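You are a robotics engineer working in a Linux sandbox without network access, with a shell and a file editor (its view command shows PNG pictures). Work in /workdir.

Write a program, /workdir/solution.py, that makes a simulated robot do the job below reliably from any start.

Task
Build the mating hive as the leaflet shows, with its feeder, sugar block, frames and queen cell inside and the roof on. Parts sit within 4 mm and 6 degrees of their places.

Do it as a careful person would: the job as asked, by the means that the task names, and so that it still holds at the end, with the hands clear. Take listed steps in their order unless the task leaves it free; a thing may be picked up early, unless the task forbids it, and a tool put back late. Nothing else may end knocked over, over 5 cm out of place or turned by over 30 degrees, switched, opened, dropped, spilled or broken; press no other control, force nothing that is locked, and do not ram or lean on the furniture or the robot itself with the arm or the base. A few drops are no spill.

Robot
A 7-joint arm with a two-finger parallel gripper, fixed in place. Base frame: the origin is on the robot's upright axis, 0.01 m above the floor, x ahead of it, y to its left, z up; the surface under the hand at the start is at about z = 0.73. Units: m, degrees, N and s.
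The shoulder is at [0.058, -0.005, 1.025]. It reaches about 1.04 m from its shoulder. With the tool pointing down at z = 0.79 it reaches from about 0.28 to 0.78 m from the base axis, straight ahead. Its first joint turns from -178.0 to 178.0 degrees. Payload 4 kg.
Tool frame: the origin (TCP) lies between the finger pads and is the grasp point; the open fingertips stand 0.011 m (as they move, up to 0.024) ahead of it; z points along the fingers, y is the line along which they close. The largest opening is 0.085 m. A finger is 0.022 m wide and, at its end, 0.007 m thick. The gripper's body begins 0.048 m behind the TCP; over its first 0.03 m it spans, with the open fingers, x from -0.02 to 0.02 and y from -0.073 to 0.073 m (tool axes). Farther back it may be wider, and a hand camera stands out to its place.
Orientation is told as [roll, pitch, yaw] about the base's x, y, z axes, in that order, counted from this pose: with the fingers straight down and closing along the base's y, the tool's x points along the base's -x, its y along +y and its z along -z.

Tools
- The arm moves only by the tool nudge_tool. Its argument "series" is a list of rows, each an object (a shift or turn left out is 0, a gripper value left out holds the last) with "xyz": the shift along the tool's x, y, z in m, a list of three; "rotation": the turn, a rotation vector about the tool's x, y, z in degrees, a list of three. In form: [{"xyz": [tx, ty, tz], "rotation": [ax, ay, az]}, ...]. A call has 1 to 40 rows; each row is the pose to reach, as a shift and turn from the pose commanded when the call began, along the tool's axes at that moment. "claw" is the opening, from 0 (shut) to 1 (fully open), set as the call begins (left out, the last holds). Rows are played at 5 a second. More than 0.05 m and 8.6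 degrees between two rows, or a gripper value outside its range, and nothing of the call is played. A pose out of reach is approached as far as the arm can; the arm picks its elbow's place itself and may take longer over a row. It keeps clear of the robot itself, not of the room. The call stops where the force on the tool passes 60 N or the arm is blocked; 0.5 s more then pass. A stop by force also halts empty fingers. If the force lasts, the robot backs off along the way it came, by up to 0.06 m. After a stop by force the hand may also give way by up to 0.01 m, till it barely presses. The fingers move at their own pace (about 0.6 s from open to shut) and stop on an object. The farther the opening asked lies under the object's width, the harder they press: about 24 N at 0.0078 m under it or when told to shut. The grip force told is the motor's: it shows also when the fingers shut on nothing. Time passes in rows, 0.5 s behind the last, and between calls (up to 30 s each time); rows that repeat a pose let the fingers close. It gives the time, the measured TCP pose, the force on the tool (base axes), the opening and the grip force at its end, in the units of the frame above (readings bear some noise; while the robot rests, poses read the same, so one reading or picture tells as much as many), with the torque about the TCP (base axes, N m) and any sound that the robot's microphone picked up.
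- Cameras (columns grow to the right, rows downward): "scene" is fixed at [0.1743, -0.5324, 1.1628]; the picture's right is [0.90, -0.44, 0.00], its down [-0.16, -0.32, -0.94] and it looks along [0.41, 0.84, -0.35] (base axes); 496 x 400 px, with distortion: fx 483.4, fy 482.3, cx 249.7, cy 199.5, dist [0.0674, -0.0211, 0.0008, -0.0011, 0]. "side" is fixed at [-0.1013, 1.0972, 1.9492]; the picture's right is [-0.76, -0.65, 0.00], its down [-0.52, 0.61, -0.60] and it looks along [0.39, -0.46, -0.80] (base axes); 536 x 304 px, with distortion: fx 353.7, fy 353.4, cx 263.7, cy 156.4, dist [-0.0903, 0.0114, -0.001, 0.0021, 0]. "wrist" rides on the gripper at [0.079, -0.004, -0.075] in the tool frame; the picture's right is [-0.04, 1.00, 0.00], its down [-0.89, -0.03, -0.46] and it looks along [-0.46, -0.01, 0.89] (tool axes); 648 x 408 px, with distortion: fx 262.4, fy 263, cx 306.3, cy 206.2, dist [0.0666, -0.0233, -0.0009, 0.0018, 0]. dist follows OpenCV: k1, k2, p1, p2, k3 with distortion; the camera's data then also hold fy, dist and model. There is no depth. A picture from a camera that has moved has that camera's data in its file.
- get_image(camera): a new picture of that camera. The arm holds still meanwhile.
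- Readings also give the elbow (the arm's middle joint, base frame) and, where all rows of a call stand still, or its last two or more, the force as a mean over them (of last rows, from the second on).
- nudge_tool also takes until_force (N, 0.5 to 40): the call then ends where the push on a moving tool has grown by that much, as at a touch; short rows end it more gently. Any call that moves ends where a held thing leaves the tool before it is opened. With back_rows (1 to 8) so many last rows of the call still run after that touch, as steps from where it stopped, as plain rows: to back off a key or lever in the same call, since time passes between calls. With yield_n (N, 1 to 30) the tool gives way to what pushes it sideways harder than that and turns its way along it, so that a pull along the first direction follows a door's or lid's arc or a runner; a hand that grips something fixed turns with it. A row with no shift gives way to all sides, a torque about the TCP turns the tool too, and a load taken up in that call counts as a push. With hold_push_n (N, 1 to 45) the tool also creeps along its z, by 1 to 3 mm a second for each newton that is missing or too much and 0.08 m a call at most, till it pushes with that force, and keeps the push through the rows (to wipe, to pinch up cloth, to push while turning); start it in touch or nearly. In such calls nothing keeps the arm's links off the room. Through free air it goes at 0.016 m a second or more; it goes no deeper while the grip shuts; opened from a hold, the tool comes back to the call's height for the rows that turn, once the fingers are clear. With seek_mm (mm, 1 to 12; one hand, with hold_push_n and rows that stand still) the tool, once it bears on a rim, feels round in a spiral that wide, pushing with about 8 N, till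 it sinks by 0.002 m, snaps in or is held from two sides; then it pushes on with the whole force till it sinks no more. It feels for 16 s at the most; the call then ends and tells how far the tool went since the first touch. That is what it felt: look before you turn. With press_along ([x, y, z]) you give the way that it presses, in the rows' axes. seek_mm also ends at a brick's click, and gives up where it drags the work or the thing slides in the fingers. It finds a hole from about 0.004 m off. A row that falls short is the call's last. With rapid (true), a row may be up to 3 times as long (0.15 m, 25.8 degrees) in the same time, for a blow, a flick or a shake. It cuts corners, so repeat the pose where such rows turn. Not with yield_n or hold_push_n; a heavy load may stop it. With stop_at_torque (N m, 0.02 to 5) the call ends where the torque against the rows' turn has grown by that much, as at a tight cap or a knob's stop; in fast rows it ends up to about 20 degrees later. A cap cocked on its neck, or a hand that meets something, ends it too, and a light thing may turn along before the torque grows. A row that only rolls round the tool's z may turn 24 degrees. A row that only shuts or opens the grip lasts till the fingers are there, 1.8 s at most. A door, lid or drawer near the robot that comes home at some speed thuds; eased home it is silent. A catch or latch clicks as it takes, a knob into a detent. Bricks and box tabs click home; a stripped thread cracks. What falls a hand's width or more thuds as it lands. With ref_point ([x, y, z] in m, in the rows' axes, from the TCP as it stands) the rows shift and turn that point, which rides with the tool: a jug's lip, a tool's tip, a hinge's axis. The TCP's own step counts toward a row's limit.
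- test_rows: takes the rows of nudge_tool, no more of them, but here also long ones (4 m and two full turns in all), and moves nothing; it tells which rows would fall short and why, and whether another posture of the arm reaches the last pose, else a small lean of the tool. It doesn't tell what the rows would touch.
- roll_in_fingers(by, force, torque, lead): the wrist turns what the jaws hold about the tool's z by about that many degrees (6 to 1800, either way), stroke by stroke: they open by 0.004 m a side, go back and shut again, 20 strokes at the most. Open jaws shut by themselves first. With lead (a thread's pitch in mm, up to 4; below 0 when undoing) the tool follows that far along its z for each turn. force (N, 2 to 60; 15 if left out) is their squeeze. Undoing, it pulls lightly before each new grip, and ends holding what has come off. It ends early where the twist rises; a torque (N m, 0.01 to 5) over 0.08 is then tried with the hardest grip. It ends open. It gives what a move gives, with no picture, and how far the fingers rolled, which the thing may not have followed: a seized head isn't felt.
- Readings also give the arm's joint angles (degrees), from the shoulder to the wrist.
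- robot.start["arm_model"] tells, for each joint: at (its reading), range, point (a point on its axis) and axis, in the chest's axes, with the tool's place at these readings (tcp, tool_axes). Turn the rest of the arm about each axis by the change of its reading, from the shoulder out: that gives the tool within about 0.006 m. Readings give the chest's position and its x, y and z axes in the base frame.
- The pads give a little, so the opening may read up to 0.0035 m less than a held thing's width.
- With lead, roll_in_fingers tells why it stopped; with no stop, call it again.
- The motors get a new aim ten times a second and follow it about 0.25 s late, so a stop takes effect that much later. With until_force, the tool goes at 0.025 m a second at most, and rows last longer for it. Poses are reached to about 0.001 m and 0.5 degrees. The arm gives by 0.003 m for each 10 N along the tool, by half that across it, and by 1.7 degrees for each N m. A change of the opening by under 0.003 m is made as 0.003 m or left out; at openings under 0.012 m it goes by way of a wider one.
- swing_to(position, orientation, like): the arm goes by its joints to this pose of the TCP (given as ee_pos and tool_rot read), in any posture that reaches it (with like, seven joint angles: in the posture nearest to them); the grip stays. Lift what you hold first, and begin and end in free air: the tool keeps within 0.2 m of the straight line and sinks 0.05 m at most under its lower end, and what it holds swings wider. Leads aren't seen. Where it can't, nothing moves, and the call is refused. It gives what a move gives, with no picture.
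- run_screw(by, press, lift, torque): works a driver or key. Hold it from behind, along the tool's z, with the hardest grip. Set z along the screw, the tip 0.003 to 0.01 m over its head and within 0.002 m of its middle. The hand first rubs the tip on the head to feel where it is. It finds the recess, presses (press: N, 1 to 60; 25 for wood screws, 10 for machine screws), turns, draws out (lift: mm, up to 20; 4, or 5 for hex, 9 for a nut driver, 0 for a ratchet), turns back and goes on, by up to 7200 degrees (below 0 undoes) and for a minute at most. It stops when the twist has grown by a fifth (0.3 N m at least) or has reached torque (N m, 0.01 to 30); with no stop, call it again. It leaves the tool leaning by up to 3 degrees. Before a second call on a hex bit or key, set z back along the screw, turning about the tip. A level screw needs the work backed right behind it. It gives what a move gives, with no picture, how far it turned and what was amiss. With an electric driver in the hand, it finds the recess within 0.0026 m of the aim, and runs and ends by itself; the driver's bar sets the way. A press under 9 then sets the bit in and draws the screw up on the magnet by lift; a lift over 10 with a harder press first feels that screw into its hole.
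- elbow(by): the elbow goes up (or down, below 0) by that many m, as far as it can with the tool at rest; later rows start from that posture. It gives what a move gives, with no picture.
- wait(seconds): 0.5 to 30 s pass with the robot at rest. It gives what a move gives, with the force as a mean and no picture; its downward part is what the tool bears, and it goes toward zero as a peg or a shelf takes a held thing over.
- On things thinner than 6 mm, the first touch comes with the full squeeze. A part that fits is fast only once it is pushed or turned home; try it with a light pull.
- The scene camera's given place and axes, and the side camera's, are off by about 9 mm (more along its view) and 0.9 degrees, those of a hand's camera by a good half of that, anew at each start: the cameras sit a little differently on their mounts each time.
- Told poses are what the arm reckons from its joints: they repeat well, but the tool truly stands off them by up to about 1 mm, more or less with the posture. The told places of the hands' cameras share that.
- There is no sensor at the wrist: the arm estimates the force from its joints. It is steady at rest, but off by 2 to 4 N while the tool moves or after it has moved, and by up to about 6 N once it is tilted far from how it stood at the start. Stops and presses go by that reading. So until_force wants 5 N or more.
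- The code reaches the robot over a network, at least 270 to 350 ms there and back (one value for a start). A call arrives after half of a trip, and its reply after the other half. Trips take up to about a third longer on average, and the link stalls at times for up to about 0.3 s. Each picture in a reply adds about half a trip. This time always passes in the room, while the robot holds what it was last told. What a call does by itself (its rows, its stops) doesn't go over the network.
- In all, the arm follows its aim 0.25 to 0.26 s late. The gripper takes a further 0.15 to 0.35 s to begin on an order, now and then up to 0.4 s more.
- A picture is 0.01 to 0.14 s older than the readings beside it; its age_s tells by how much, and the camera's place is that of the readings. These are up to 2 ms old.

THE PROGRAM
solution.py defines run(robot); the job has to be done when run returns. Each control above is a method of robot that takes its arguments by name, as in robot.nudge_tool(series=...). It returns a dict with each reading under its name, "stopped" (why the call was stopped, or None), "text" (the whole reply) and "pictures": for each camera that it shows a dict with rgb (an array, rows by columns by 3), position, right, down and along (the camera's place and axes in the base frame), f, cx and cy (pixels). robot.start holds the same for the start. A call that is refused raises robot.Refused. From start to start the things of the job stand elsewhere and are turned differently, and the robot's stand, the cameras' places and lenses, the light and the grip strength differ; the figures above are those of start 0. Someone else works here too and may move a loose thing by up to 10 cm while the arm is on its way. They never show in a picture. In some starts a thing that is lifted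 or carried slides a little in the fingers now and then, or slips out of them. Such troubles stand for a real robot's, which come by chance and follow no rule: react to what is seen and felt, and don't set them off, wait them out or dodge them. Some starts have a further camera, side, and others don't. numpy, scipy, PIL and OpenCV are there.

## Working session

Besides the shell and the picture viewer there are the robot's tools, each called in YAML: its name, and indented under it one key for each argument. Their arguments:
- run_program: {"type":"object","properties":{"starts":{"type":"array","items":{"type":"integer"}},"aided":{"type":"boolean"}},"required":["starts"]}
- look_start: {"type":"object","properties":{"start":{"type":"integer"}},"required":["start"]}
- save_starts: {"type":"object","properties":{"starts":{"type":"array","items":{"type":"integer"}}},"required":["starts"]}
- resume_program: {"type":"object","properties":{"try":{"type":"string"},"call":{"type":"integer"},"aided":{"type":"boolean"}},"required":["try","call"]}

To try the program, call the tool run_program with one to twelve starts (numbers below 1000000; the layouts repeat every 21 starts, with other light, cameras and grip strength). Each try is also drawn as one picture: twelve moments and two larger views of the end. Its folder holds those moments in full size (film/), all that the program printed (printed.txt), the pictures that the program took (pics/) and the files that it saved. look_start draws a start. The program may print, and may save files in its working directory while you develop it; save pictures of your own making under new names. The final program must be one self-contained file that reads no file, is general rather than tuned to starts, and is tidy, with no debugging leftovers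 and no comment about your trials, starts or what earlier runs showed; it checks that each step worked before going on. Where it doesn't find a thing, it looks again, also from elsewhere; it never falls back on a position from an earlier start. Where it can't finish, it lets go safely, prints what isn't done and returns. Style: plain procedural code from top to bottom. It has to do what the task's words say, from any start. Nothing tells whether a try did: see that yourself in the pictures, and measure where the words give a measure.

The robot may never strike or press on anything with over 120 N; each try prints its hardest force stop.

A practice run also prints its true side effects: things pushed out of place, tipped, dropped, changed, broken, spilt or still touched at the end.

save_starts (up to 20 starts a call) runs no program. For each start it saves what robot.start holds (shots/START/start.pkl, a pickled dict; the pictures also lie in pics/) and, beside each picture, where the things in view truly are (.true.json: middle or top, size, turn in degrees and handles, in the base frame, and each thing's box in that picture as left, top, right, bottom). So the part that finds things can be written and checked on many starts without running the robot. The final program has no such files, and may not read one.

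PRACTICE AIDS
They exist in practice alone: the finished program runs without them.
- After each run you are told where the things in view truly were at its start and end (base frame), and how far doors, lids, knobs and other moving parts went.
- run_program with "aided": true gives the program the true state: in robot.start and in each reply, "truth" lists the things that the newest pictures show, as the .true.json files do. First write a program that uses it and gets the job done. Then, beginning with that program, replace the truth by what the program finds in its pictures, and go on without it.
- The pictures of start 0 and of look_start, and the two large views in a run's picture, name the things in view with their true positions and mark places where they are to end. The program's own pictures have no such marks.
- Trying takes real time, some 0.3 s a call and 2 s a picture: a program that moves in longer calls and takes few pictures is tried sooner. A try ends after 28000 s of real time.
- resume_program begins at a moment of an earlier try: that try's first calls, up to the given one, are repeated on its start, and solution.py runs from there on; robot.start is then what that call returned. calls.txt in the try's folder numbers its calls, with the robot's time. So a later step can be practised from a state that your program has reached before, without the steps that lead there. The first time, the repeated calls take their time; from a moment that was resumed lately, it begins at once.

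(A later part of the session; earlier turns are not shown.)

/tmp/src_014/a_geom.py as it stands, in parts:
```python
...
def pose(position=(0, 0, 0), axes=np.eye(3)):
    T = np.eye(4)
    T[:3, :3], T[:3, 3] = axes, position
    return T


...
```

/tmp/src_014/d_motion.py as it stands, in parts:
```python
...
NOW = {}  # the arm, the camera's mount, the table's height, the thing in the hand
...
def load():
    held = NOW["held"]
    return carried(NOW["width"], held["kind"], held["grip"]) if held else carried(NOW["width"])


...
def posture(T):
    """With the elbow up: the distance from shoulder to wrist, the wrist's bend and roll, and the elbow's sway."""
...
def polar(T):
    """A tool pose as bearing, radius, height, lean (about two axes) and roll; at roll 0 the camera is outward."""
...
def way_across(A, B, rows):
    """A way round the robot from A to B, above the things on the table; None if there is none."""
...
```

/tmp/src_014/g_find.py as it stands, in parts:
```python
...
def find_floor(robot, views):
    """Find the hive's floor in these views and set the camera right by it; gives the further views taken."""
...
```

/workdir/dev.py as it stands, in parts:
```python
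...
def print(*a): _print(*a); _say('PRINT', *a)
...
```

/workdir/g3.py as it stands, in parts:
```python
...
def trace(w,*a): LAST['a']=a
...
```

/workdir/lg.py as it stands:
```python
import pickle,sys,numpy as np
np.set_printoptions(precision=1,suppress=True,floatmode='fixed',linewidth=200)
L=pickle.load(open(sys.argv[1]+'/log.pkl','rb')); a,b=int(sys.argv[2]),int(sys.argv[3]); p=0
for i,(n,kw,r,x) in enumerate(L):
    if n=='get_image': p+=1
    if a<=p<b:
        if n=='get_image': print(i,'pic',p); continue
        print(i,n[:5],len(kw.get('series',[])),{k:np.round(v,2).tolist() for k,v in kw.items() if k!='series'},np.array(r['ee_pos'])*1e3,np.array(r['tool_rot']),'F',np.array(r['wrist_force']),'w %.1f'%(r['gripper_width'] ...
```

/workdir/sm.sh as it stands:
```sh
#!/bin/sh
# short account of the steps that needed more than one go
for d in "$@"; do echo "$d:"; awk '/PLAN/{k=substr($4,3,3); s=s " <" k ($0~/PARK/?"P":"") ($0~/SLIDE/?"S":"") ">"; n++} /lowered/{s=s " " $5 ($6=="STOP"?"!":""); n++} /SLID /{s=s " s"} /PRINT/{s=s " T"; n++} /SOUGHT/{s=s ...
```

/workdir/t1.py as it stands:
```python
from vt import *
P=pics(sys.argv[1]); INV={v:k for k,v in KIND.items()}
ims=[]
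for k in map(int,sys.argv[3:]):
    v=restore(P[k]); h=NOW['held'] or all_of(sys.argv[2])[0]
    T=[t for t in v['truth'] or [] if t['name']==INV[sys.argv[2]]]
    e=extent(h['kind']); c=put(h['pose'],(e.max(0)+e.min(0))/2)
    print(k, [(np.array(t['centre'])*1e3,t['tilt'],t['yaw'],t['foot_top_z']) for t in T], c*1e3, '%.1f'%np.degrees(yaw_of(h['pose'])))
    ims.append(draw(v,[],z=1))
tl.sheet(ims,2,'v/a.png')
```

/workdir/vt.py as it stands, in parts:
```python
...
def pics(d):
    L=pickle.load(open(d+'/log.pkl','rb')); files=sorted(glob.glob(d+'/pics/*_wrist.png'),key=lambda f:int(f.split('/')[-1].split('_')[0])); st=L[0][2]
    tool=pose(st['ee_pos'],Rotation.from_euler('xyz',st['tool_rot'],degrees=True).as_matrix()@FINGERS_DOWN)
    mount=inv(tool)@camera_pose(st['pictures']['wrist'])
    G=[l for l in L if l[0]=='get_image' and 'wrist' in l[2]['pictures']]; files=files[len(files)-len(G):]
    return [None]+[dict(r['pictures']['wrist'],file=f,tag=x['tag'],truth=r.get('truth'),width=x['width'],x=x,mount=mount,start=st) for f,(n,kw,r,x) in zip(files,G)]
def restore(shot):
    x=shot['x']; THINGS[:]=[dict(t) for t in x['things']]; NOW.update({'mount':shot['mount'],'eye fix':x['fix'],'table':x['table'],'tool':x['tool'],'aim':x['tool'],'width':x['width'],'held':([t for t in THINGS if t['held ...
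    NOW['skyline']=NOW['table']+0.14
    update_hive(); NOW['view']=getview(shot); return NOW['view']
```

run_program:
  starts: [55,56,57,58,59,60,61,62,63,64,65,66]
  aided: true

```text
start 55: the program ran to its end; ended at 994 s after 449 calls; force stops 0; side effects: none; picture: runs/015_start55/film.png
truly, at the start (base frame, m): hive floor middle [0.629, 0.121, 0.794], turned -83.0 degrees; notched hive wall middle [0.61, 0.477, 0.791], turned 105.0 degrees; notched hive wall middle [0.654, 0.488, 0.791], turned 105.0 degrees; entrance wall middle [0.499, 0.469, 0.791], turned 105.0 degrees; end wall middle [0.479, 0.546, 0.791], turned 105.0 degrees; comb frame middle [0.489, 0.507, 0.785], turned 105.0 degrees; comb frame middle [0.509, 0.43, 0.785], turned 105.0 degrees; comb frame middle [0.529, 0.352, 0.785], turned 105.0 degrees; queen excluder middle [0.519, 0.391, 0.785], turned 105.0 degrees; hive feeder middle [0.787, 0.089, 0.762], turned 12.0 degrees; sugar block middle [0.446, 0.153, 0.769], turned -176.0 degrees; inner cover middle [0.647, -0.34, 0.744], turned 122.0 degrees; queen cell middle [0.515, -0.139, 0.754], turned -26.0 degrees; feed hole bung middle [0.508, -0.07, 0.771], turned -65.0 degrees; hive roof middle [0.928, -0.199, 0.766], turned -35.0 degrees; plug block middle [0.509, -0.052, 0.75], turned -93.0 degrees
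truly, at the end (base frame, m): hive floor middle [0.628, 0.121, 0.794], turned -83.0 degrees; notched hive wall middle [0.69, 0.112, 0.799], turned -83.0 degrees; notched hive wall middle [0.57, 0.098, 0.799], turned -83.0 degrees; entrance wall middle [0.618, 0.209, 0.799], turned 97.0 degrees; end wall middle [0.643, 0.001, 0.799], turned 97.0 degrees; comb frame middle [0.62, 0.18, 0.805], turned 97.0 degrees; comb frame middle [0.625, 0.144, 0.805], turned 97.0 degrees; comb frame middle [0.629, 0.108, 0.805], turned 97.0 degrees; queen excluder middle [0.632, 0.078, 0.805], turned 97.0 degrees; hive feeder middle [0.64, 0.03, 0.778], turned -83.0 degrees; sugar block middle [0.639, 0.03, 0.789], turned -83.0 degrees; inner cover middle [0.631, 0.106, 0.86], turned -83.0 degrees; queen cell middle [0.624, 0.163, 0.848], turned -109.0 degrees; feed hole bung middle [0.64, 0.034, 0.859], turned -118.0 degrees; hive roof middle [0.63, 0.105, 0.874], turned 97.0 degrees; plug block middle [0.509, -0.052, 0.75], turned -93.0 degrees
The hive is built.
real 1196 cpu 137 pictures 136 sim 994

start 56: the program ran to its end; ended at 1069 s after 481 calls; force stops 0; side effects: none; picture: runs/015_start56/film.png
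truly, at the start (base frame, m): hive floor middle [0.617, -0.24, 0.801], turned 169.0 degrees; notched hive wall middle [0.721, -0.005, 0.797], turned 80.0 degrees; notched hive wall middle [0.767, -0.001, 0.797], turned 79.0 degrees; entrance wall middle [0.634, 0.127, 0.797], turned 79.0 degrees; end wall middle [0.619, 0.048, 0.797], turned 79.0 degrees; comb frame middle [0.626, 0.087, 0.791], turned 79.0 degrees; comb frame middle [0.611, 0.009, 0.791], turned 79.0 degrees; comb frame middle [0.596, -0.07, 0.791], turned 79.0 degrees; queen excluder middle [0.604, -0.031, 0.791], turned 79.0 degrees; hive feeder middle [0.41, 0.008, 0.768], turned 42.0 degrees; sugar block middle [0.413, -0.109, 0.775], turned 76.0 degrees; inner cover middle [0.493, -0.524, 0.75], turned -91.0 degrees; queen cell middle [0.379, -0.2, 0.76], turned 73.0 degrees; feed hole bung middle [0.434, -0.232, 0.777], turned 70.0 degrees; hive roof middle [0.684, -0.532, 0.772], turned 80.0 degrees; plug block middle [0.437, -0.214, 0.756], turned -99.0 degrees
truly, at the end (base frame, m): hive floor middle [0.617, -0.24, 0.801], turned 169.0 degrees; notched hive wall middle [0.591, -0.297, 0.805], turned 169.0 degrees; notched hive wall middle [0.613, -0.179, 0.805], turned 169.0 degrees; entrance wall middle [0.705, -0.257, 0.805], turned -11.0 degrees; end wall middle [0.498, -0.218, 0.805], turned 169.0 degrees; comb frame middle [0.677, -0.25, 0.811], turned -11.0 degrees; comb frame middle [0.641, -0.245, 0.811], turned -11.0 degrees; comb frame middle [0.606, -0.239, 0.811], turned 169.0 degrees; queen excluder middle [0.574, -0.233, 0.811], turned 170.0 degrees; hive feeder middle [0.529, -0.224, 0.784], turned 170.0 degrees; sugar block middle [0.529, -0.225, 0.795], turned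 169.0 degrees; inner cover middle [0.603, -0.237, 0.867], turned 169.0 degrees; queen cell middle [0.658, -0.247, 0.854], turned -118.0 degrees; feed hole bung middle [0.532, -0.224, 0.866], turned -151.0 degrees; hive roof middle [0.603, -0.237, 0.88], turned 169.0 degrees; hive parts stand middle [0.664, 0.019, 0.754], turned -101.0 degrees
The hive is built.
real 1278 cpu 142 pictures 148 sim 1068

start 57: the program ran to its end; ended at 1087 s after 492 calls; force stops 0; side effects: none; picture: runs/015_start57/film.png
truly, at the start (base frame, m): hive floor middle [0.75, -0.137, 0.793], turned 83.0 degrees; notched hive wall middle [0.805, 0.191, 0.789], turned 89.0 degrees; notched hive wall middle [0.85, 0.18, 0.789], turned 89.0 degrees; entrance wall middle [0.696, 0.282, 0.789], turned 89.0 degrees; end wall middle [0.706, 0.202, 0.789], turned 89.0 degrees; comb frame middle [0.696, 0.242, 0.783], turned 89.0 degrees; comb frame middle [0.695, 0.162, 0.783], turned 89.0 degrees; comb frame middle [0.694, 0.082, 0.783], turned 89.0 degrees; queen excluder middle [0.694, 0.122, 0.783], turned -93.0 degrees; hive feeder middle [0.548, -0.123, 0.76], turned 147.0 degrees; sugar block middle [0.54, 0.212, 0.767], turned -21.0 degrees; inner cover middle [0.487, -0.44, 0.742], turned -111.0 degrees; queen cell middle [0.544, 0.013, 0.752], turned -66.0 degrees; feed hole bung middle [0.477, -0.212, 0.769], turned -72.0 degrees; hive roof middle [0.735, -0.403, 0.764], turned -17.0 degrees; hive parts stand middle [0.745, 0.182, 0.746], turned -91.0 degrees
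truly, at the end (base frame, m): hive floor middle [0.75, -0.137, 0.793], turned 83.0 degrees; notched hive wall middle [0.811, -0.128, 0.797], turned 83.0 degrees; notched hive wall middle [0.692, -0.114, 0.797], turned 83.0 degrees; entrance wall middle [0.739, -0.226, 0.797], turned 83.0 degrees; end wall middle [0.763, -0.017, 0.797], turned 83.0 degrees; comb frame middle [0.742, -0.197, 0.803], turned 83.0 degrees; comb frame middle [0.748, -0.161, 0.803], turned 83.0 degrees; comb frame middle [0.751, -0.124, 0.803], turned 83.0 degrees; queen excluder middle [0.754, -0.094, 0.803], turned -97.0 degrees; hive feeder middle [0.761, -0.046, 0.776], turned 83.0 degrees; sugar block middle [0.76, -0.047, 0.787], turned -97.0 degrees; inner cover middle [0.752, -0.122, 0.859], turned 83.0 degrees; queen cell middle [0.746, -0.179, 0.846], turned -42.0 degrees; feed hole bung middle [0.761, -0.05, 0.857], turned -109.0 degrees; hive roof middle [0.752, -0.121, 0.872], turned -97.0 degrees; leaflet middle [1.006, -0.121, 0.864], turned -98.0 degrees
The hive is built.
real 1265 cpu 145 pictures 150 sim 1086

start 58: the program ran to its end; ended at 433 s after 190 calls; force stops 0; side effects: none; picture: runs/015_start58/film.png
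truly, at the start (base frame, m): hive floor middle [0.628, -0.073, 0.803], turned -68.0 degrees; notched hive wall middle [0.577, 0.243, 0.8], turned 95.0 degrees; notched hive wall middle [0.622, 0.248, 0.8], turned 95.0 degrees; entrance wall middle [0.466, 0.253, 0.8], turned 95.0 degrees; end wall middle [0.459, 0.332, 0.8], turned -85.0 degrees; comb frame middle [0.462, 0.293, 0.794], turned 95.0 degrees; comb frame middle [0.47, 0.213, 0.794], turned 95.0 degrees; comb frame middle [0.477, 0.133, 0.794], turned 95.0 degrees; queen excluder middle [0.474, 0.173, 0.794], turned -86.0 degrees; hive feeder middle [0.763, -0.007, 0.771], turned -132.0 degrees; sugar block middle [0.484, -0.18, 0.778], turned -5.0 degrees; inner cover middle [0.584, -0.472, 0.753], turned -78.0 degrees; queen cell middle [0.847, -0.18, 0.763], turned -112.0 degrees; feed hole bung middle [0.745, 0.112, 0.78], turned -112.0 degrees; hive roof middle [0.751, -0.433, 0.774], turned -84.0 degrees; hive parts stand middle [0.518, 0.238, 0.757], turned -85.0 degrees
truly, at the end (base frame, m): hive floor middle [0.628, -0.073, 0.803], turned -68.0 degrees; notched hive wall middle [0.69, -0.065, 0.808], turned -68.0 degrees; notched hive wall middle [0.701, 0.147, 0.768], turned 55.0 degrees; entrance wall middle [0.595, 0.009, 0.808], turned 112.0 degrees; end wall middle [0.674, -0.186, 0.808], turned -68.0 degrees; comb frame middle [0.462, 0.293, 0.794], turned 95.0 degrees; comb frame middle [0.47, 0.213, 0.794], turned 95.0 degrees; comb frame middle [0.477, 0.133, 0.794], turned 95.0 degrees; queen excluder middle [0.474, 0.173, 0.794], turned -86.0 degrees; hive feeder middle [0.663, -0.158, 0.787], turned -68.0 degrees; sugar block middle [0.663, -0.159, 0.798], turned -68.0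 degrees; inner cover middle [0.584, -0.472, 0.753], turned -78.0 degrees; queen cell middle [0.847, -0.18, 0.763], turned -112.0 degrees; feed hole bung middle [0.751, 0.108, 0.78], turned -121.0 degrees; hive roof middle [0.751, -0.433, 0.774], turned -84.0 degrees; plug block middle [0.762, 0.123, 0.759], turned -132.0 degrees
side wall: stopped in row 7: the held thing left the tool; the commanded pose is now the measured one; trying again
side wall: no free way; trying again
side wall: no free way; trying again
side wall: no free way; trying again
side wall: no free way; trying again
side wall: no free way; trying again
side wall: no free way; trying again
side wall: no free way; trying again
side wall: no free way; trying again
side wall: no free way; trying again
side wall: no free way; trying again
side wall: no free way; trying again
side wall: no free way; trying again
side wall: no free way; trying again
side wall: no free way; trying again
side wall: no free way; trying again
Stopped: found no way to build in the side wall. Not built in: side wall, frame, frame, frame, excluder, cover, bung, queen cell, roof
real 752 cpu 106 pictures 58 sim 433

start 59: the program ran to its end; ended at 26 s after 13 calls; force stops 0; side effects: none; picture: runs/015_start59/film.png
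truly, at the start (base frame, m): hive floor middle [0.578, -0.234, 0.809], turned -111.0 degrees; notched hive wall middle [0.686, 0.109, 0.806], turned 93.0 degrees; notched hive wall middle [0.731, 0.112, 0.806], turned 93.0 degrees; entrance wall middle [0.572, 0.204, 0.806], turned -87.0 degrees; end wall middle [0.576, 0.124, 0.806], turned -87.0 degrees; comb frame middle [0.574, 0.164, 0.799], turned 93.0 degrees; comb frame middle [0.577, 0.084, 0.799], turned 93.0 degrees; comb frame middle [0.581, 0.004, 0.799], turned 93.0 degrees; queen excluder middle [0.579, 0.044, 0.799], turned -86.0 degrees; hive feeder middle [0.454, -0.17, 0.777], turned 141.0 degrees; sugar block middle [0.728, -0.294, 0.784], turned -128.0 degrees; inner cover middle [0.388, -0.444, 0.759], turned -113.0 degrees; queen cell middle [0.494, -0.088, 0.769], turned 101.0 degrees; feed hole bung middle [0.431, -0.038, 0.786], turned 152.0 degrees; hive roof middle [0.573, -0.537, 0.78], turned -110.0 degrees; plug block middle [0.428, -0.056, 0.765], turned 78.0 degrees
truly, at the end (base frame, m): hive floor middle [0.578, -0.234, 0.809], turned -111.0 degrees; notched hive wall middle [0.686, 0.109, 0.806], turned 93.0 degrees; notched hive wall middle [0.731, 0.112, 0.806], turned 93.0 degrees; entrance wall middle [0.572, 0.204, 0.806], turned -87.0 degrees; end wall middle [0.576, 0.124, 0.806], turned -87.0 degrees; comb frame middle [0.574, 0.164, 0.799], turned 93.0 degrees; comb frame middle [0.577, 0.084, 0.799], turned 93.0 degrees; comb frame middle [0.581, 0.004, 0.799], turned 93.0 degrees; queen excluder middle [0.579, 0.044, 0.799], turned -86.0 degrees; hive feeder middle [0.454, -0.17, 0.777], turned 141.0 degrees; sugar block middle [0.728, -0.294, 0.784], turned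 -128.0 degrees; inner cover middle [0.388, -0.444, 0.759], turned -113.0 degrees; queen cell middle [0.494, -0.088, 0.769], turned 101.0 degrees; feed hole bung middle [0.431, -0.038, 0.786], turned 152.0 degrees; hive roof middle [0.573, -0.537, 0.78], turned -110.0 degrees; hive parts stand middle [0.626, 0.107, 0.763], turned -87.0 degrees
Stopped: no free way. Not built in: feeder, sugar block, end wall, entrance wall, side wall, side wall, frame, frame, frame, excluder, cover, bung, queen cell, roof
real 49 cpu 13 pictures 5 sim 26

start 60: the program ran to its end; ended at 954 s after 438 calls; force stops 0; side effects: none; picture: runs/015_start60/film.png
truly, at the start (base frame, m): hive floor middle [0.644, 0.052, 0.808], turned -166.0 degrees; notched hive wall middle [0.658, 0.451, 0.805], turned 107.0 degrees; notched hive wall middle [0.725, 0.46, 0.805], turned 109.0 degrees; entrance wall middle [0.536, 0.503, 0.805], turned 109.0 degrees; end wall middle [0.572, 0.43, 0.805], turned -71.0 degrees; comb frame middle [0.559, 0.468, 0.799], turned 109.0 degrees; comb frame middle [0.585, 0.392, 0.799], turned 109.0 degrees; comb frame middle [0.61, 0.316, 0.799], turned 109.0 degrees; queen excluder middle [0.598, 0.354, 0.799], turned 108.0 degrees; hive feeder middle [0.417, -0.005, 0.776], turned 178.0 degrees; sugar block middle [0.381, 0.268, 0.783], turned 8.0 degrees; inner cover middle [0.497, -0.211, 0.758], turned 109.0 degrees; queen cell middle [0.594, -0.097, 0.768], turned 47.0 degrees; feed hole bung middle [0.412, 0.177, 0.785], turned -75.0 degrees; hive roof middle [0.694, -0.228, 0.779], turned -93.0 degrees; plug block middle [0.422, 0.162, 0.764], turned 123.0 degrees
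truly, at the end (base frame, m): hive floor middle [0.645, 0.052, 0.808], turned -166.0 degrees; notched hive wall middle [0.644, -0.011, 0.813], turned -166.0 degrees; notched hive wall middle [0.615, 0.106, 0.813], turned -166.0 degrees; entrance wall middle [0.731, 0.074, 0.813], turned 14.0 degrees; end wall middle [0.528, 0.022, 0.813], turned -166.0 degrees; comb frame middle [0.633, 0.049, 0.819], turned 14.0 degrees; comb frame middle [0.667, 0.057, 0.819], turned -166.0 degrees; comb frame middle [0.702, 0.066, 0.819], turned 14.0 degrees; queen excluder middle [0.602, 0.041, 0.819], turned 14.0 degrees; hive feeder middle [0.556, 0.029, 0.792], turned 15.0 degrees; sugar block middle [0.555, 0.029, 0.803], turned 14.0 degrees; inner cover middle [0.629, 0.047, 0.874], turned -166.0 degrees; queen cell middle [0.684, 0.061, 0.862], turned 151.0 degrees; feed hole bung middle [0.56, 0.03, 0.873], turned -151.0 degrees; hive roof middle [0.629, 0.047, 0.887], turned -166.0 degrees; plug block middle [0.422, 0.162, 0.764], turned 123.0 degrees
The hive is built.
real 1134 cpu 134 pictures 136 sim 953

start 61: the program ran to its end; ended at 1029 s after 463 calls; force stops 0; side effects: none; picture: runs/015_start61/film.png
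truly, at the start (base frame, m): hive floor middle [0.74, -0.093, 0.807], turned 99.0 degrees; notched hive wall middle [0.815, 0.205, 0.804], turned 87.0 degrees; notched hive wall middle [0.86, 0.203, 0.804], turned 87.0 degrees; entrance wall middle [0.71, 0.31, 0.804], turned 87.0 degrees; end wall middle [0.706, 0.231, 0.804], turned 87.0 degrees; comb frame middle [0.708, 0.271, 0.798], turned 87.0 degrees; comb frame middle [0.704, 0.191, 0.798], turned 87.0 degrees; comb frame middle [0.7, 0.111, 0.798], turned 87.0 degrees; queen excluder middle [0.702, 0.151, 0.798], turned 87.0 degrees; hive feeder middle [0.597, -0.063, 0.775], turned -39.0 degrees; sugar block middle [0.564, 0.095, 0.782], turned -70.0 degrees; inner cover middle [0.483, -0.421, 0.757], turned -99.0 degrees; queen cell middle [0.453, -0.257, 0.767], turned -64.0 degrees; feed hole bung middle [0.546, -0.277, 0.784], turned 21.0 degrees; hive roof middle [0.714, -0.393, 0.778], turned -83.0 degrees; hive parts stand middle [0.755, 0.208, 0.761], turned -93.0 degrees
truly, at the end (base frame, m): hive floor middle [0.739, -0.092, 0.807], turned 98.0 degrees; notched hive wall middle [0.797, -0.068, 0.812], turned 98.0 degrees; notched hive wall middle [0.678, -0.085, 0.812], turned 98.0 degrees; entrance wall middle [0.753, -0.18, 0.812], turned 98.0 degrees; end wall middle [0.722, 0.027, 0.812], turned 98.0 degrees; comb frame middle [0.748, -0.151, 0.818], turned 98.0 degrees; comb frame middle [0.738, -0.08, 0.818], turned 98.0 degrees; comb frame middle [0.744, -0.115, 0.818], turned 99.0 degrees; queen excluder middle [0.734, -0.048, 0.818], turned 98.0 degrees; hive feeder middle [0.726, -0.002, 0.791], turned 98.0 degrees; sugar block middle [0.725, -0.001, 0.802], turned -82.0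 degrees; inner cover middle [0.737, -0.076, 0.873], turned 98.0 degrees; queen cell middle [0.745, -0.133, 0.861], turned -25.0 degrees; feed hole bung middle [0.728, -0.005, 0.872], turned -60.0 degrees; hive roof middle [0.736, -0.076, 0.886], turned -82.0 degrees; hive parts stand middle [0.755, 0.208, 0.761], turned -93.0 degrees
frame: something had been moved; trying again
frame: something had been moved; trying again
The hive is built.
real 1219 cpu 142 pictures 141 sim 1029

start 62: the program ran to its end; ended at 1051 s after 482 calls; force stops 0; side effects: none; picture: runs/015_start62/film.png
truly, at the start (base frame, m): hive floor middle [0.619, -0.239, 0.808], turned -110.0 degrees; notched hive wall middle [0.753, 0.071, 0.805], turned 89.0 degrees; notched hive wall middle [0.798, 0.07, 0.805], turned 89.0 degrees; entrance wall middle [0.644, 0.094, 0.805], turned 89.0 degrees; end wall middle [0.646, 0.174, 0.805], turned 89.0 degrees; comb frame middle [0.645, 0.134, 0.798], turned 89.0 degrees; comb frame middle [0.643, 0.054, 0.798], turned 89.0 degrees; comb frame middle [0.641, -0.026, 0.798], turned 89.0 degrees; queen excluder middle [0.642, 0.014, 0.798], turned 89.0 degrees; hive feeder middle [0.418, -0.274, 0.776], turned -15.0 degrees; sugar block middle [0.453, -0.049, 0.783], turned -19.0 degrees; inner cover middle [0.416, -0.514, 0.758], turned -130.0 degrees; queen cell middle [0.734, -0.264, 0.768], turned -117.0 degrees; feed hole bung middle [0.507, -0.152, 0.785], turned -37.0 degrees; hive roof middle [0.644, -0.616, 0.779], turned -108.0 degrees; plug block middle [0.51, -0.135, 0.764], turned -100.0 degrees
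truly, at the end (base frame, m): hive floor middle [0.619, -0.239, 0.808], turned -110.0 degrees; notched hive wall middle [0.67, -0.275, 0.813], turned -110.0 degrees; notched hive wall middle [0.558, -0.233, 0.813], turned -111.0 degrees; entrance wall middle [0.651, -0.155, 0.813], turned 70.0 degrees; end wall middle [0.578, -0.352, 0.813], turned 70.0 degrees; comb frame middle [0.641, -0.184, 0.818], turned 69.0 degrees; comb frame middle [0.628, -0.217, 0.818], turned 69.0 degrees; comb frame middle [0.615, -0.252, 0.818], turned 69.0 degrees; queen excluder middle [0.605, -0.281, 0.818], turned 69.0 degrees; hive feeder middle [0.588, -0.325, 0.792], turned -110.0 degrees; sugar block middle [0.588, -0.324, 0.803], turned -110.0 degrees; inner cover middle [0.613, -0.254, 0.874], turned -110.0 degrees; queen cell middle [0.633, -0.202, 0.862], turned -18.0 degrees; feed hole bung middle [0.589, -0.322, 0.873], turned -148.0 degrees; hive roof middle [0.612, -0.254, 0.887], turned -110.0 degrees; plug block middle [0.51, -0.135, 0.764], turned -100.0 degrees
The hive is built.
real 1241 cpu 140 pictures 147 sim 1050

start 63: the program ran to its end; ended at 960 s after 447 calls; force stops 0; side effects: none; picture: runs/015_start63/film.png
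truly, at the start (base frame, m): hive floor middle [0.53, 0.476, 0.791], turned -89.0 degrees; notched hive wall middle [0.728, 0.09, 0.788], turned 114.0 degrees; notched hive wall middle [0.769, 0.108, 0.788], turned 114.0 degrees; entrance wall middle [0.619, 0.063, 0.788], turned 114.0 degrees; end wall middle [0.586, 0.136, 0.788], turned 114.0 degrees; comb frame middle [0.603, 0.099, 0.782], turned 114.0 degrees; comb frame middle [0.636, 0.026, 0.782], turned 114.0 degrees; comb frame middle [0.668, -0.047, 0.782], turned 114.0 degrees; queen excluder middle [0.652, -0.01, 0.782], turned 114.0 degrees; hive feeder middle [0.347, 0.539, 0.759], turned -75.0 degrees; sugar block middle [0.662, 0.258, 0.766], turned 103.0 degrees; inner cover middle [0.399, -0.005, 0.741], turned -77.0 degrees; queen cell middle [0.325, 0.349, 0.751], turned -125.0 degrees; feed hole bung middle [0.359, 0.241, 0.768], turned 13.0 degrees; hive roof middle [0.425, 0.788, 0.763], turned -142.0 degrees; plug block middle [0.364, 0.259, 0.747], turned -105.0 degrees
truly, at the end (base frame, m): hive floor middle [0.53, 0.476, 0.791], turned -89.0 degrees; notched hive wall middle [0.59, 0.461, 0.796], turned -89.0 degrees; notched hive wall middle [0.469, 0.459, 0.796], turned -89.0 degrees; entrance wall middle [0.528, 0.565, 0.796], turned 91.0 degrees; end wall middle [0.531, 0.355, 0.796], turned 91.0 degrees; comb frame middle [0.528, 0.536, 0.802], turned 91.0 degrees; comb frame middle [0.529, 0.464, 0.802], turned 91.0 degrees; comb frame middle [0.528, 0.5, 0.802], turned 91.0 degrees; queen excluder middle [0.53, 0.432, 0.802], turned 91.0 degrees; hive feeder middle [0.532, 0.384, 0.775], turned 91.0 degrees; sugar block middle [0.532, 0.384, 0.786], turned 91.0 degrees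; inner cover middle [0.529, 0.46, 0.857], turned -89.0 degrees; queen cell middle [0.528, 0.517, 0.845], turned -64.0 degrees; feed hole bung middle [0.53, 0.388, 0.856], turned -106.0 degrees; hive roof middle [0.529, 0.459, 0.871], turned -89.0 degrees; plug block middle [0.364, 0.259, 0.747], turned -105.0 degrees
The hive is built.
real 1168 cpu 133 pictures 136 sim 959

start 64: the program ran to its end; ended at 1269 s after 639 calls; force stops 0; side effects: none; picture: runs/015_start64/film.png
truly, at the start (base frame, m): hive floor middle [0.661, -0.024, 0.793], turned 46.0 degrees; notched hive wall middle [0.737, 0.261, 0.79], turned 70.0 degrees; notched hive wall middle [0.779, 0.246, 0.79], turned 70.0 degrees; entrance wall middle [0.64, 0.318, 0.79], turned 70.0 degrees; end wall middle [0.668, 0.393, 0.79], turned 70.0 degrees; comb frame middle [0.654, 0.356, 0.784], turned 70.0 degrees; comb frame middle [0.626, 0.281, 0.784], turned 70.0 degrees; comb frame middle [0.599, 0.206, 0.784], turned 70.0 degrees; queen excluder middle [0.613, 0.243, 0.784], turned 70.0 degrees; hive feeder middle [0.432, -0.117, 0.761], turned -146.0 degrees; sugar block middle [0.498, 0.152, 0.768], turned 157.0 degrees; inner cover middle [0.465, -0.305, 0.743], turned -79.0 degrees; queen cell middle [0.389, 0.097, 0.753], turned -112.0 degrees; feed hole bung middle [0.428, 0.013, 0.77], turned -57.0 degrees; hive roof middle [0.686, -0.321, 0.764], turned -178.0 degrees; plug block middle [0.429, 0.031, 0.749], turned -93.0 degrees
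truly, at the end (base frame, m): hive floor middle [0.66, -0.023, 0.793], turned 46.0 degrees; notched hive wall middle [0.715, -0.054, 0.798], turned 46.0 degrees; notched hive wall middle [0.628, 0.03, 0.798], turned 46.0 degrees; entrance wall middle [0.599, -0.087, 0.798], turned 46.0 degrees; end wall middle [0.745, 0.064, 0.798], turned 46.0 degrees; comb frame middle [0.669, -0.015, 0.804], turned 46.0 degrees; comb frame middle [0.644, -0.04, 0.804], turned 46.0 degrees; comb frame middle [0.619, -0.067, 0.804], turned 46.0 degrees; queen excluder middle [0.691, 0.008, 0.804], turned 46.0 degrees; hive feeder middle [0.724, 0.043, 0.777], turned -134.0 degrees; sugar block middle [0.725, 0.043, 0.788], turned -134.0 degrees; inner cover middle [0.671, -0.013, 0.859], turned 46.0 degrees; queen cell middle [0.631, -0.054, 0.847], turned 174.0 degrees; feed hole bung middle [0.721, 0.039, 0.858], turned -161.0 degrees; hive roof middle [0.672, -0.013, 0.872], turned -134.0 degrees; plug block middle [0.429, 0.031, 0.749], turned -93.0 degrees
side wall: the side wall doesn't go in; trying again
cover: the way to the cover isn't as it was; trying again
cover: something had been moved; trying again
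The hive is built.
real 1524 cpu 166 pictures 182 sim 1268

start 65: the program ran to its end; ended at 1011 s after 459 calls; force stops 0; side effects: none; picture: runs/015_start65/film.png
truly, at the start (base frame, m): hive floor middle [0.652, -0.083, 0.805], turned 83.0 degrees; notched hive wall middle [0.717, 0.19, 0.802], turned 83.0 degrees; notched hive wall middle [0.762, 0.184, 0.802], turned -96.0 degrees; entrance wall middle [0.611, 0.223, 0.802], turned 83.0 degrees; end wall middle [0.621, 0.302, 0.802], turned 83.0 degrees; comb frame middle [0.616, 0.263, 0.796], turned 83.0 degrees; comb frame middle [0.606, 0.183, 0.796], turned 83.0 degrees; comb frame middle [0.596, 0.104, 0.796], turned 83.0 degrees; queen excluder middle [0.601, 0.144, 0.796], turned -99.0 degrees; hive feeder middle [0.472, -0.057, 0.773], turned -103.0 degrees; sugar block middle [0.411, -0.135, 0.78], turned -2.0 degrees; inner cover middle [0.48, -0.406, 0.755], turned 92.0 degrees; queen cell middle [0.447, 0.046, 0.765], turned -39.0 degrees; feed hole bung middle [0.491, -0.254, 0.782], turned -103.0 degrees; hive roof middle [0.67, -0.463, 0.776], turned -81.0 degrees; hive parts stand middle [0.658, 0.197, 0.759], turned -97.0 degrees
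truly, at the end (base frame, m): hive floor middle [0.651, -0.083, 0.805], turned 82.0 degrees; notched hive wall middle [0.713, -0.076, 0.81], turned 82.0 degrees; notched hive wall middle [0.593, -0.059, 0.81], turned 82.0 degrees; entrance wall middle [0.639, -0.171, 0.81], turned 82.0 degrees; end wall middle [0.668, 0.037, 0.81], turned 82.0 degrees; comb frame middle [0.642, -0.142, 0.816], turned 82.0 degrees; comb frame middle [0.648, -0.106, 0.816], turned 82.0 degrees; comb frame middle [0.653, -0.071, 0.816], turned 82.0 degrees; queen excluder middle [0.657, -0.04, 0.816], turned -98.0 degrees; hive feeder middle [0.664, 0.008, 0.789], turned -98.0 degrees; sugar block middle [0.663, 0.008, 0.8], turned -98.0 degrees; inner cover middle [0.653, -0.068, 0.871], turned 82.0 degrees; queen cell middle [0.645, -0.125, 0.859], turned 43.0 degrees; feed hole bung middle [0.664, 0.003, 0.87], turned -140.0 degrees; hive roof middle [0.654, -0.068, 0.884], turned -98.0 degrees; plug block middle [0.488, -0.236, 0.761], turned -83.0 degrees
The hive is built.
real 1235 cpu 147 pictures 140 sim 1010

start 66: the program ran to its end; ended at 1010 s after 468 calls; force stops 0; side effects: none; picture: runs/015_start66/film.png
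truly, at the start (base frame, m): hive floor middle [0.639, 0.014, 0.794], turned -60.0 degrees; notched hive wall middle [0.63, 0.367, 0.791], turned 103.0 degrees; notched hive wall middle [0.674, 0.377, 0.791], turned 103.0 degrees; entrance wall middle [0.5, 0.439, 0.791], turned 103.0 degrees; end wall middle [0.518, 0.361, 0.791], turned 103.0 degrees; comb frame middle [0.509, 0.4, 0.785], turned 103.0 degrees; comb frame middle [0.527, 0.322, 0.785], turned 103.0 degrees; comb frame middle [0.545, 0.244, 0.785], turned 103.0 degrees; queen excluder middle [0.536, 0.283, 0.785], turned -79.0 degrees; hive feeder middle [0.443, -0.123, 0.762], turned -177.0 degrees; sugar block middle [0.448, 0.094, 0.769], turned 127.0 degrees; inner cover middle [0.518, -0.338, 0.744], turned 93.0 degrees; queen cell middle [0.436, -0.039, 0.754], turned -87.0 degrees; feed hole bung middle [0.516, -0.082, 0.771], turned -136.0 degrees; hive roof middle [0.706, -0.298, 0.765], turned -79.0 degrees; hive parts stand middle [0.571, 0.353, 0.748], turned -77.0 degrees
truly, at the end (base frame, m): hive floor middle [0.639, 0.014, 0.794], turned -60.0 degrees; notched hive wall middle [0.699, 0.03, 0.799], turned -60.0 degrees; notched hive wall middle [0.595, -0.031, 0.799], turned -60.0 degrees; entrance wall middle [0.594, 0.09, 0.799], turned 120.0 degrees; end wall middle [0.7, -0.092, 0.799], turned 120.0 degrees; comb frame middle [0.609, 0.064, 0.805], turned 120.0 degrees; comb frame middle [0.645, 0.003, 0.805], turned 120.0 degrees; comb frame middle [0.628, 0.034, 0.805], turned 120.0 degrees; queen excluder middle [0.661, -0.025, 0.805], turned -60.0 degrees; hive feeder middle [0.685, -0.066, 0.778], turned -60.0 degrees; sugar block middle [0.684, -0.066, 0.789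], turned 120.0 degrees; inner cover middle [0.647, 0.0, 0.86], turned -60.0 degrees; queen cell middle [0.619, 0.05, 0.848], turned -117.0 degrees; feed hole bung middle [0.683, -0.062, 0.859], turned 164.0 degrees; hive roof middle [0.647, 0.0, 0.873], turned 120.0 degrees; plug block middle [0.508, -0.066, 0.75], turned -65.0 degrees
The hive is built.
real 1219 cpu 134 pictures 144 sim 1009
```

```bash
cd /workdir && ./sm.sh runs/015_* | cut -c1-200; cat runs/015_start59/trace.txt | cut -c1-100; grep -n "left the tool" -B6 -A8 runs/015_start58/trace.txt | cut -c1-210 | head -18; python lg.py runs/015_start58 54 56; ls runs/015_start58/film | tail -3
```

```text
runs/015_start55:
runs/015_start56:
  252  <fra> 76.5 9.3! 76.5 1.3
  449  <que> 15.3 8.2! 15.6 7.9! 15.4 -0.2
runs/015_start57:
  439  <que> 15.0 9.0! 15.4 9.1! 15.6 0.6
  492  <rooP> 0.5 0.1 <roo> 8.4 -0.4
runs/015_start58:
  END  <sid> T T T T T T T T T T T T T T T T T
runs/015_start59:
runs/015_start60:
runs/015_start61:
  222  <sid> s 97.8 s s 89.0 0.2
  254  <fra> T <fra> T <fra> 76.0 -0.9
runs/015_start62:
  232  <sidP> 87.8 0.1 <sid> 88.1 -1.0
  449  <que> 15.4 8.2! 16.1 0.3
runs/015_start63:
runs/015_start64:
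  394  <sid> 98.8! s 94.2! s 97.3 s 98.1 s 95.4 s 98.6 T 9.8 1.2 <sid> 93.7 92.7 s 92.5 91.8 s 101.5! 88.8 -1.3
  542  <cov> T <cov> T <cov> 2.6 0.5
runs/015_start65:
  226  <sid> s 91.5 s 90.6! 88.3 -1.2
runs/015_start66:
  435  <que> 15.7 8.4! 14.4 8.5! 15.4 0.8
  13   25.8  floor 0.80/272/0.93
  13   25.8 PRINT Stopped: no free way. Not built in: feeder, sugar block, end wall, entrance wall, 
112- 178  407.3 PLACED side wall [-0.3  0.3 -0.2] tilt 0 z 0.016
113- 178  407.3 PLAN ('side wall', 0, -59.95, 16) cost 0.0 width 9.4 tilt 0  q [-49.7  28.8 -25.5 109.1 -52.5  30.5 119.9]
114- 181  413.3   confirm side wall 0.93/124/1.00 [ 1.4 -0.2 -0.1  0.0 -0.0  0.1] pic 56
115- 184  417.4   track side wall 0.92/133/1.00 [-0.1 -0.3  0.4 -0.1  0.0  0.0] pic 57
116- 186  424.3  closed 8.8 of 9.4 F [-0.1  2.2 -0.3]
117- 187  424.3   gripped side wall 0.83/124/0.92 [-0.2  0.2 -0.0  0.1  0.0 -0.0] pic 58
118: 189  431.3 !! nudge_tool stopped in row 7: the held thing left the tool; the commanded pose is now the measured one ['heard: thud']
119: 189  431.3 PRINT side wall: stopped in row 7: the held thing left the tool; the commanded pose is now the measured one; trying again
120- 190  432.7 PRINT side wall: no free way; trying again
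121- 190  432.7 PRINT side wall: no free way; trying again
122- 190  432.7 PRINT side wall: no free way; trying again
123- 190  432.7 PRINT side wall: no free way; trying again
124- 190  432.7 PRINT side wall: no free way; trying again
125- 190  432.7 PRINT side wall: no free way; trying again
126- 190  432.7 PRINT side wall: no free way; trying again
127- 190  432.7 PRINT side wall: no free way; trying again
175 pic 54
176 nudge 18 {} [ 591.0 -107.4  951.7] [  16.6   40.5 -126.5] F [-1.3  1.0 -3.9] w 15.1 g 0.0  
177 elbow 0 {'by': 0.15} [ 591.3 -107.5  951.4] [  16.5   40.5 -126.6] F [-0.5  0.3 -3.2] w 15.1 g 0.0  
178 pic 55
179 nudge 1 {'claw': 0.28} [ 591.4 -107.5  951.5] [  16.5   40.5 -126.6] F [-0.5  0.3 -3.1] w 23.1 g 0.0  
180 nudge 13 {} [622.7 246.4 922.0] [  0.2  -0.2 -85.0] F [-0.1  0.6 -0.4] w 23.1 g 0.1  
09_319s.png
10_377s.png
11_433s.png
```

View /workdir/runs/015_start58/film.png

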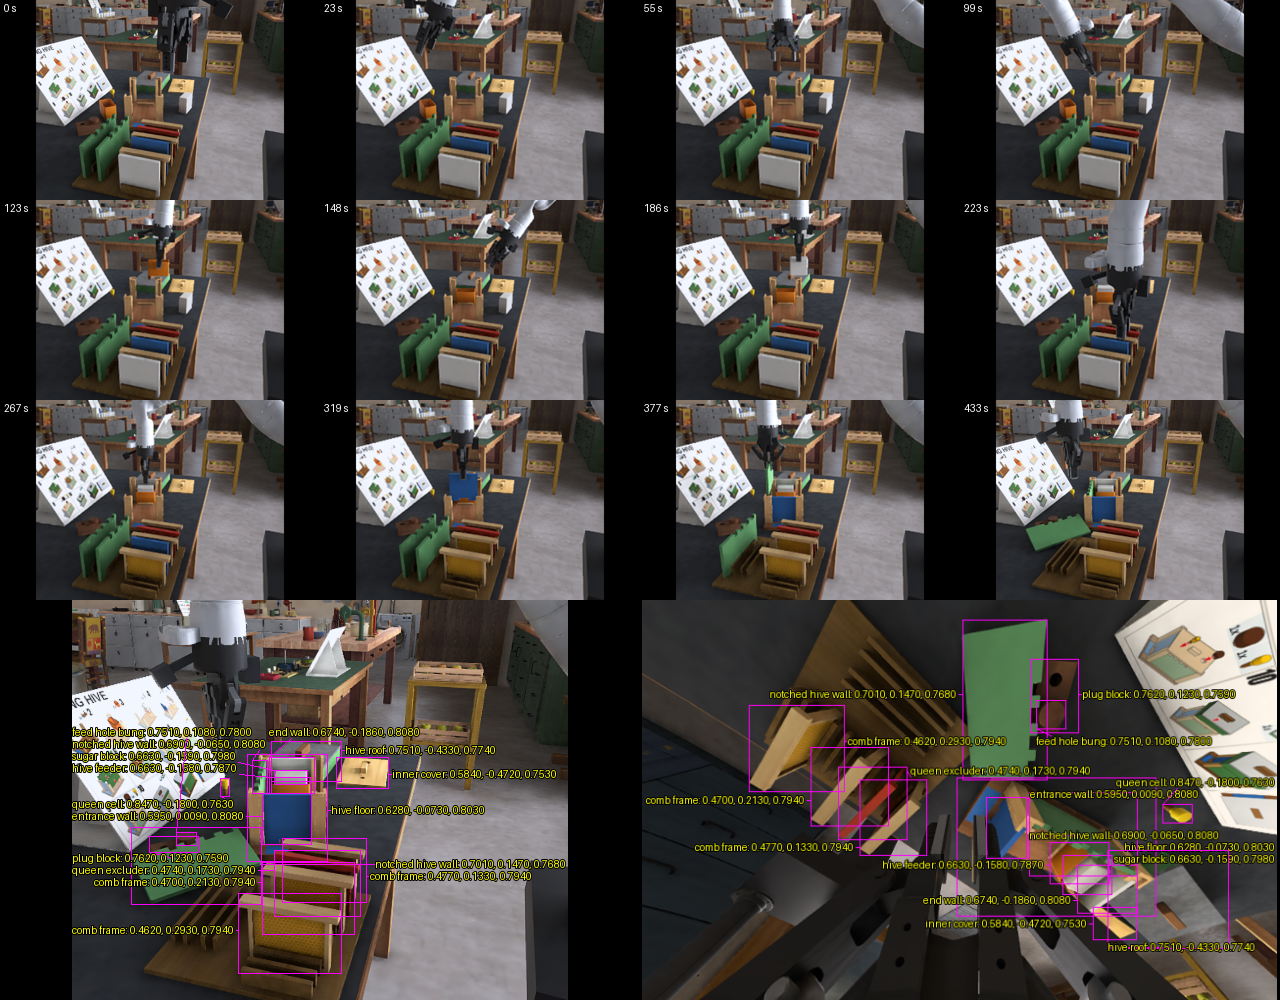

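```bash
cd /workdir && cat > t.py <<'E'
from vt import *
import vt; vt.trace=lambda *a:None
P=pics('runs/015_start59'); V=[restore(p) for p in P[1:]]
NOW['skyline']=0.86
scene=P[1]['start']['pictures']['scene']; middle = scene["position"] + np.array(scene["along"]) * (0.8 - scene["position"][2]) / scene["along"][2]; NOW['bearing']=polar(pose(middle))[0]
def travel(r,T):
    print(polar(NOW['aim'])*[57.3,1,1,57.3,57.3,57.3],polar(T)*[57.3,1,1,57.3,57.3,57.3],np.array(posture(NOW['aim']))*[1,57.3,57.3,1],np.array(posture(T))*[1,57.3,57.3,1],way_across(NOW['aim'],T,load()) is not None); NOW['aim']=T
vt.travel=travel; vt.look=lambda r:V[0]
find_floor(None,V)
E
python t.py
```

```text
[ 27.17   0.56   1.04   0.6  -23.99   1.89] [-36.33   0.5    0.96  30.25 -30.94 140.68] [ 0.53 47.67  2.83  0.  ] [   0.41   44.74 -148.22    0.  ] False
[-36.33   0.5    0.96  30.25 -30.94 140.68] [-21.34   0.58   1.   -23.93   1.81  73.68] [   0.41   44.74 -148.22    0.  ] [ 0.66 88.69 59.66  0.  ] False
[-21.34   0.58   1.   -23.93   1.81  73.68] [-34.55   0.58   0.98  22.32  12.6    8.89] [ 0.66 88.69 59.66  0.  ] [  0.69 103.37  17.33   0.  ] True
[-34.55   0.58   0.98  22.32  12.6    8.89] [-30.41   0.46   0.96  26.9  -33.89 -99.26] [  0.69 103.37  17.33   0.  ] [  0.36  40.34 -23.45   0.14] True
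[-30.41   0.46   0.96  26.9  -33.89 -99.26] [ -15.21    0.6     0.97  -23.6     4.36 -140.46] [  0.36  40.34 -23.45   0.14] [   0.67   91.06 -153.17    0.  ] True
```

```bash
cd /workdir && cat > ng.sh <<'E'
for f in "$@"; do awk -v f=$f '/PLAN/{if(s)print s; s=""; if($0~/side wall.*width 50/){s=substr(f,6) " tilt " $14 " " $15}} s&&/lowered/{s=s " " $5 ($6=="STOP"?"!":"")} s&&/ met /{s=s " m" substr($4,1,1)} s&&/SLID /{s=s " s"} END{if(s)print s}' $f/trace.txt; done
E
sh ng.sh runs/01[345]*; awk '/PLAN \(.side.*width 50/{p=1} p' runs/015_start64/trace.txt | grep -v "track floor\|confirm floor" | cut -c1-160 | sed -n 5,18p;  python t1.py runs/015_start64 "side wall" $(awk '/PLAN \(.side.*width 50/{p=1} p&&/  grip/{print $NF}' runs/015_start64/trace.txt | head -6) | sed 's/array//g' | cut -c1-200
```

```text
013_start46 tilt 0 q 88.2 0.4
014_start47 tilt 25 q 89.1 0.1
014_start47 tilt 30 q s 99.0! s 94.9! s 99.1! 88.5 1.0
014_start49 tilt 30 PARK 88.5 0.6
014_start49 tilt 15 q
014_start49 tilt 15 q 88.7 0.7
014_start50 tilt 15 q 88.8 0.6
014_start50 tilt 25 q 88.0 0.1
014_start52 tilt 10 q 88.3 1.3
014_start53 tilt 5 q 88.2 0.6
014_start53 tilt 20 PARK 88.1 0.4
014_start54 tilt 10 q 94.7! 93.4 s 92.9 s 95.2 s 96.1! 96.2! s 22.4! s 10.1 0.9
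014_start54 tilt 10 q s 88.2 s -0.2
015_start57 tilt 20 q 88.5 0.2
015_start57 tilt 25 q 89.1 0.2
015_start60 tilt 15 q s 88.3 0.2
015_start60 tilt 25 q 88.2 s -3.1
015_start61 tilt 20 q 87.9 0.2
015_start61 tilt 30 q s 97.8 s s 89.0 0.2
015_start62 tilt 15 PARK 87.8 0.1Traceback (most recent call last):
  File "/workdir/t1.py", line 10, in <module>
    tl.sheet(ims,2,'v/a.png')
    ~~~~~~~~^^^^^^^^^^^^^^^^^
  File "/workdir/tl.py", line 5, in sheet
    h=max(i.shape[0] for i in ims); w=max(i.shape[1] for i in ims)
ValueError: max() iterable argument is empty
```

```bash
cd /workdir && grep "PLAN (.side" runs/015_start6[45]/trace.txt | cut -c1-190; awk '/PLAN \(.side/{n++} n==2' runs/015_start64/trace.txt | grep -v "track floor\|confirm floor" | cut -c1-160 | sed -n 2,22p;  python t1.py runs/015_start64 "side wall" $(awk '/PLAN \(.side/{n++} n==2&&/  grip/{print $NF}' runs/015_start64/trace.txt | head -4) | sed 's/array//g' | cut -c1-200
```

```text
runs/015_start64/trace.txt: 155  359.5 PLAN ('side wall', 0, -59.95, 16) cost 5.7 width 9.4 tilt 10  q [ 22.8  26.2  14.6 102.7  31.2  46.6  11.9]
runs/015_start64/trace.txt: 188  425.9 PLAN ('side wall', 0, 59.95, 16) cost 3.0 width 9.4 tilt 25  q [ 20.5  54.7  28.5  40.6   0.6  91.6 -60.0]
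runs/015_start64/trace.txt: 299  609.4 PLAN ('side wall', 0, 59.95, 16) cost 3.0 width 9.4 tilt 25  q [ 11.1  64.5 -14.1  25.8   1.7  78.1  53.7]
runs/015_start65/trace.txt: 144  342.0 PLAN ('side wall', 0, -59.95, 16) cost 4.5 width 9.4 tilt 0  q [  2.6  48.2  20.9  52.2  -3.5  82.5 -56.4]
runs/015_start65/trace.txt: 176  408.9 PLAN ('side wall', 0, 59.95, 16) cost 3.4 width 9.4 tilt 20  q [ 20.4  49.6  23.8  50.3   7.6  79.0 -66.2]
 191  433.3   confirm side wall 0.96/132/1.00 [ 0.6 -0.1 -0.4  0.0  0.0 -0.0] pic 61
 194  437.8   track side wall 0.97/132/1.00 [-0.2  0.0 -0.9  0.0  0.0 -0.0] pic 62
 196  444.9  closed 8.9 of 9.4 F [ 0.0 -1.3  1.2]
 197  444.9   gripped side wall 0.88/70/1.00 [ 0.1 -0.6 -0.2  0.0  0.0 -0.1] pic 63
 200  452.6   grip 78 0.80 0.80 0.80  pic 64
 203  456.1   grip 78 0.77 0.77 0.79  pic 65
 203  456.1  aim [-0.1 -0.3 -0.3 -0.0 -0.0  0.1] arm [ 0.1 -0.6 -0.3 -0.1 -0.1 -0.1] F [-0.4 -3.1  0.1]
 209  467.0 met False [0.4 0.5 2.1] [-1.3 -3.6  2.2]
 210  467.0   grip 78 0.77 0.75 0.79  pic 66
 210  467.0  lowered, left 98.8 STOP [-0.5  0.7 97.4 -0.0  0.9 -0.2] arm [-1.1 -0.5  0.3 -0.0 -0.3 -0.1] F [-1.3 -3.6  2.2]
 214  472.4   grip 78 0.76 0.77 0.76  pic 67
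 217  476.0   grip 78 0.76 0.76 0.78  pic 68
 217  476.0  aim [ 0.2  0.0 -0.2 -0.0 -0.0 -0.0] arm [-0.2  0.1 -0.7 -0.0  0.1 -0.0] F [ 0.5 -1.5  0.3]
 224  488.9 met False [0.3 0.7 1.8] [-0.7 -2.1  0.6]
 225  488.9   grip 78 0.64 0.74 0.77 SLID 1 [ 0.8 -0.0 -1.4 -0.0  0.0  0.0] pic 69
 225  488.9  lowered, left 94.2 STOP [-0.5  0.7 93.1  0.2 -0.7  0.1] arm [-3.4 -0.2  1.4  0.3 -0.7  0.2] F [-0.7 -2.1  0.6]
 229  494.4   grip 77 0.73 0.73 0.73  pic 70
 232  498.0   grip 77 0.69 0.69 0.71  pic 71
 232  498.0  aim [-0.1 -0.1  0.0 -0.0 -0.0  0.0] arm [ 0.1  0.3 -0.5 -0.1 -0.1  0.2] F [-1.4 -1.1 -0.5]
 240  510.7   grip 76 0.58 0.64 0.72 SLID 2 [ 4.0 -0.1  0.4  0.1  2.0 -0.1] pic 72
 240  510.7  lowered, left 97.3 free [ 9.5  0.1 92.4  0.2 -2.7  0.1] arm [-0.4 -0.6  2.5  0.1 -0.7  0.1] F [-2.0 -3.0  4.3]
63 [(([715., -55., 798.]), 0, 46.0, [0.748, 0.848]), (([779., 245., 790.]), 0, 70.0, [0.74, 0.84])] [715.6  -53.92 798.15] 45.9
64 [(([715., -55., 798.]), 0, 46.0, [0.748, 0.848]), (([629.,  30., 938.]), 0, 46.0, [0.887, 0.988])] [628.87  29.26 936.23] 45.8
65 [(([715., -55., 798.]), 0, 46.0, [0.748, 0.848]), (([630.,  30., 919.]), 0, 46.0, [0.869, 0.97])] [630.09  29.56 917.78] 45.8
66 [(([715., -55., 798.]), 0, 46.0, [0.748, 0.848]), (([630.,  31., 898.]), 1, 46.0, [0.847, 0.949])] [629.77  31.06 896.19] 45.8
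```

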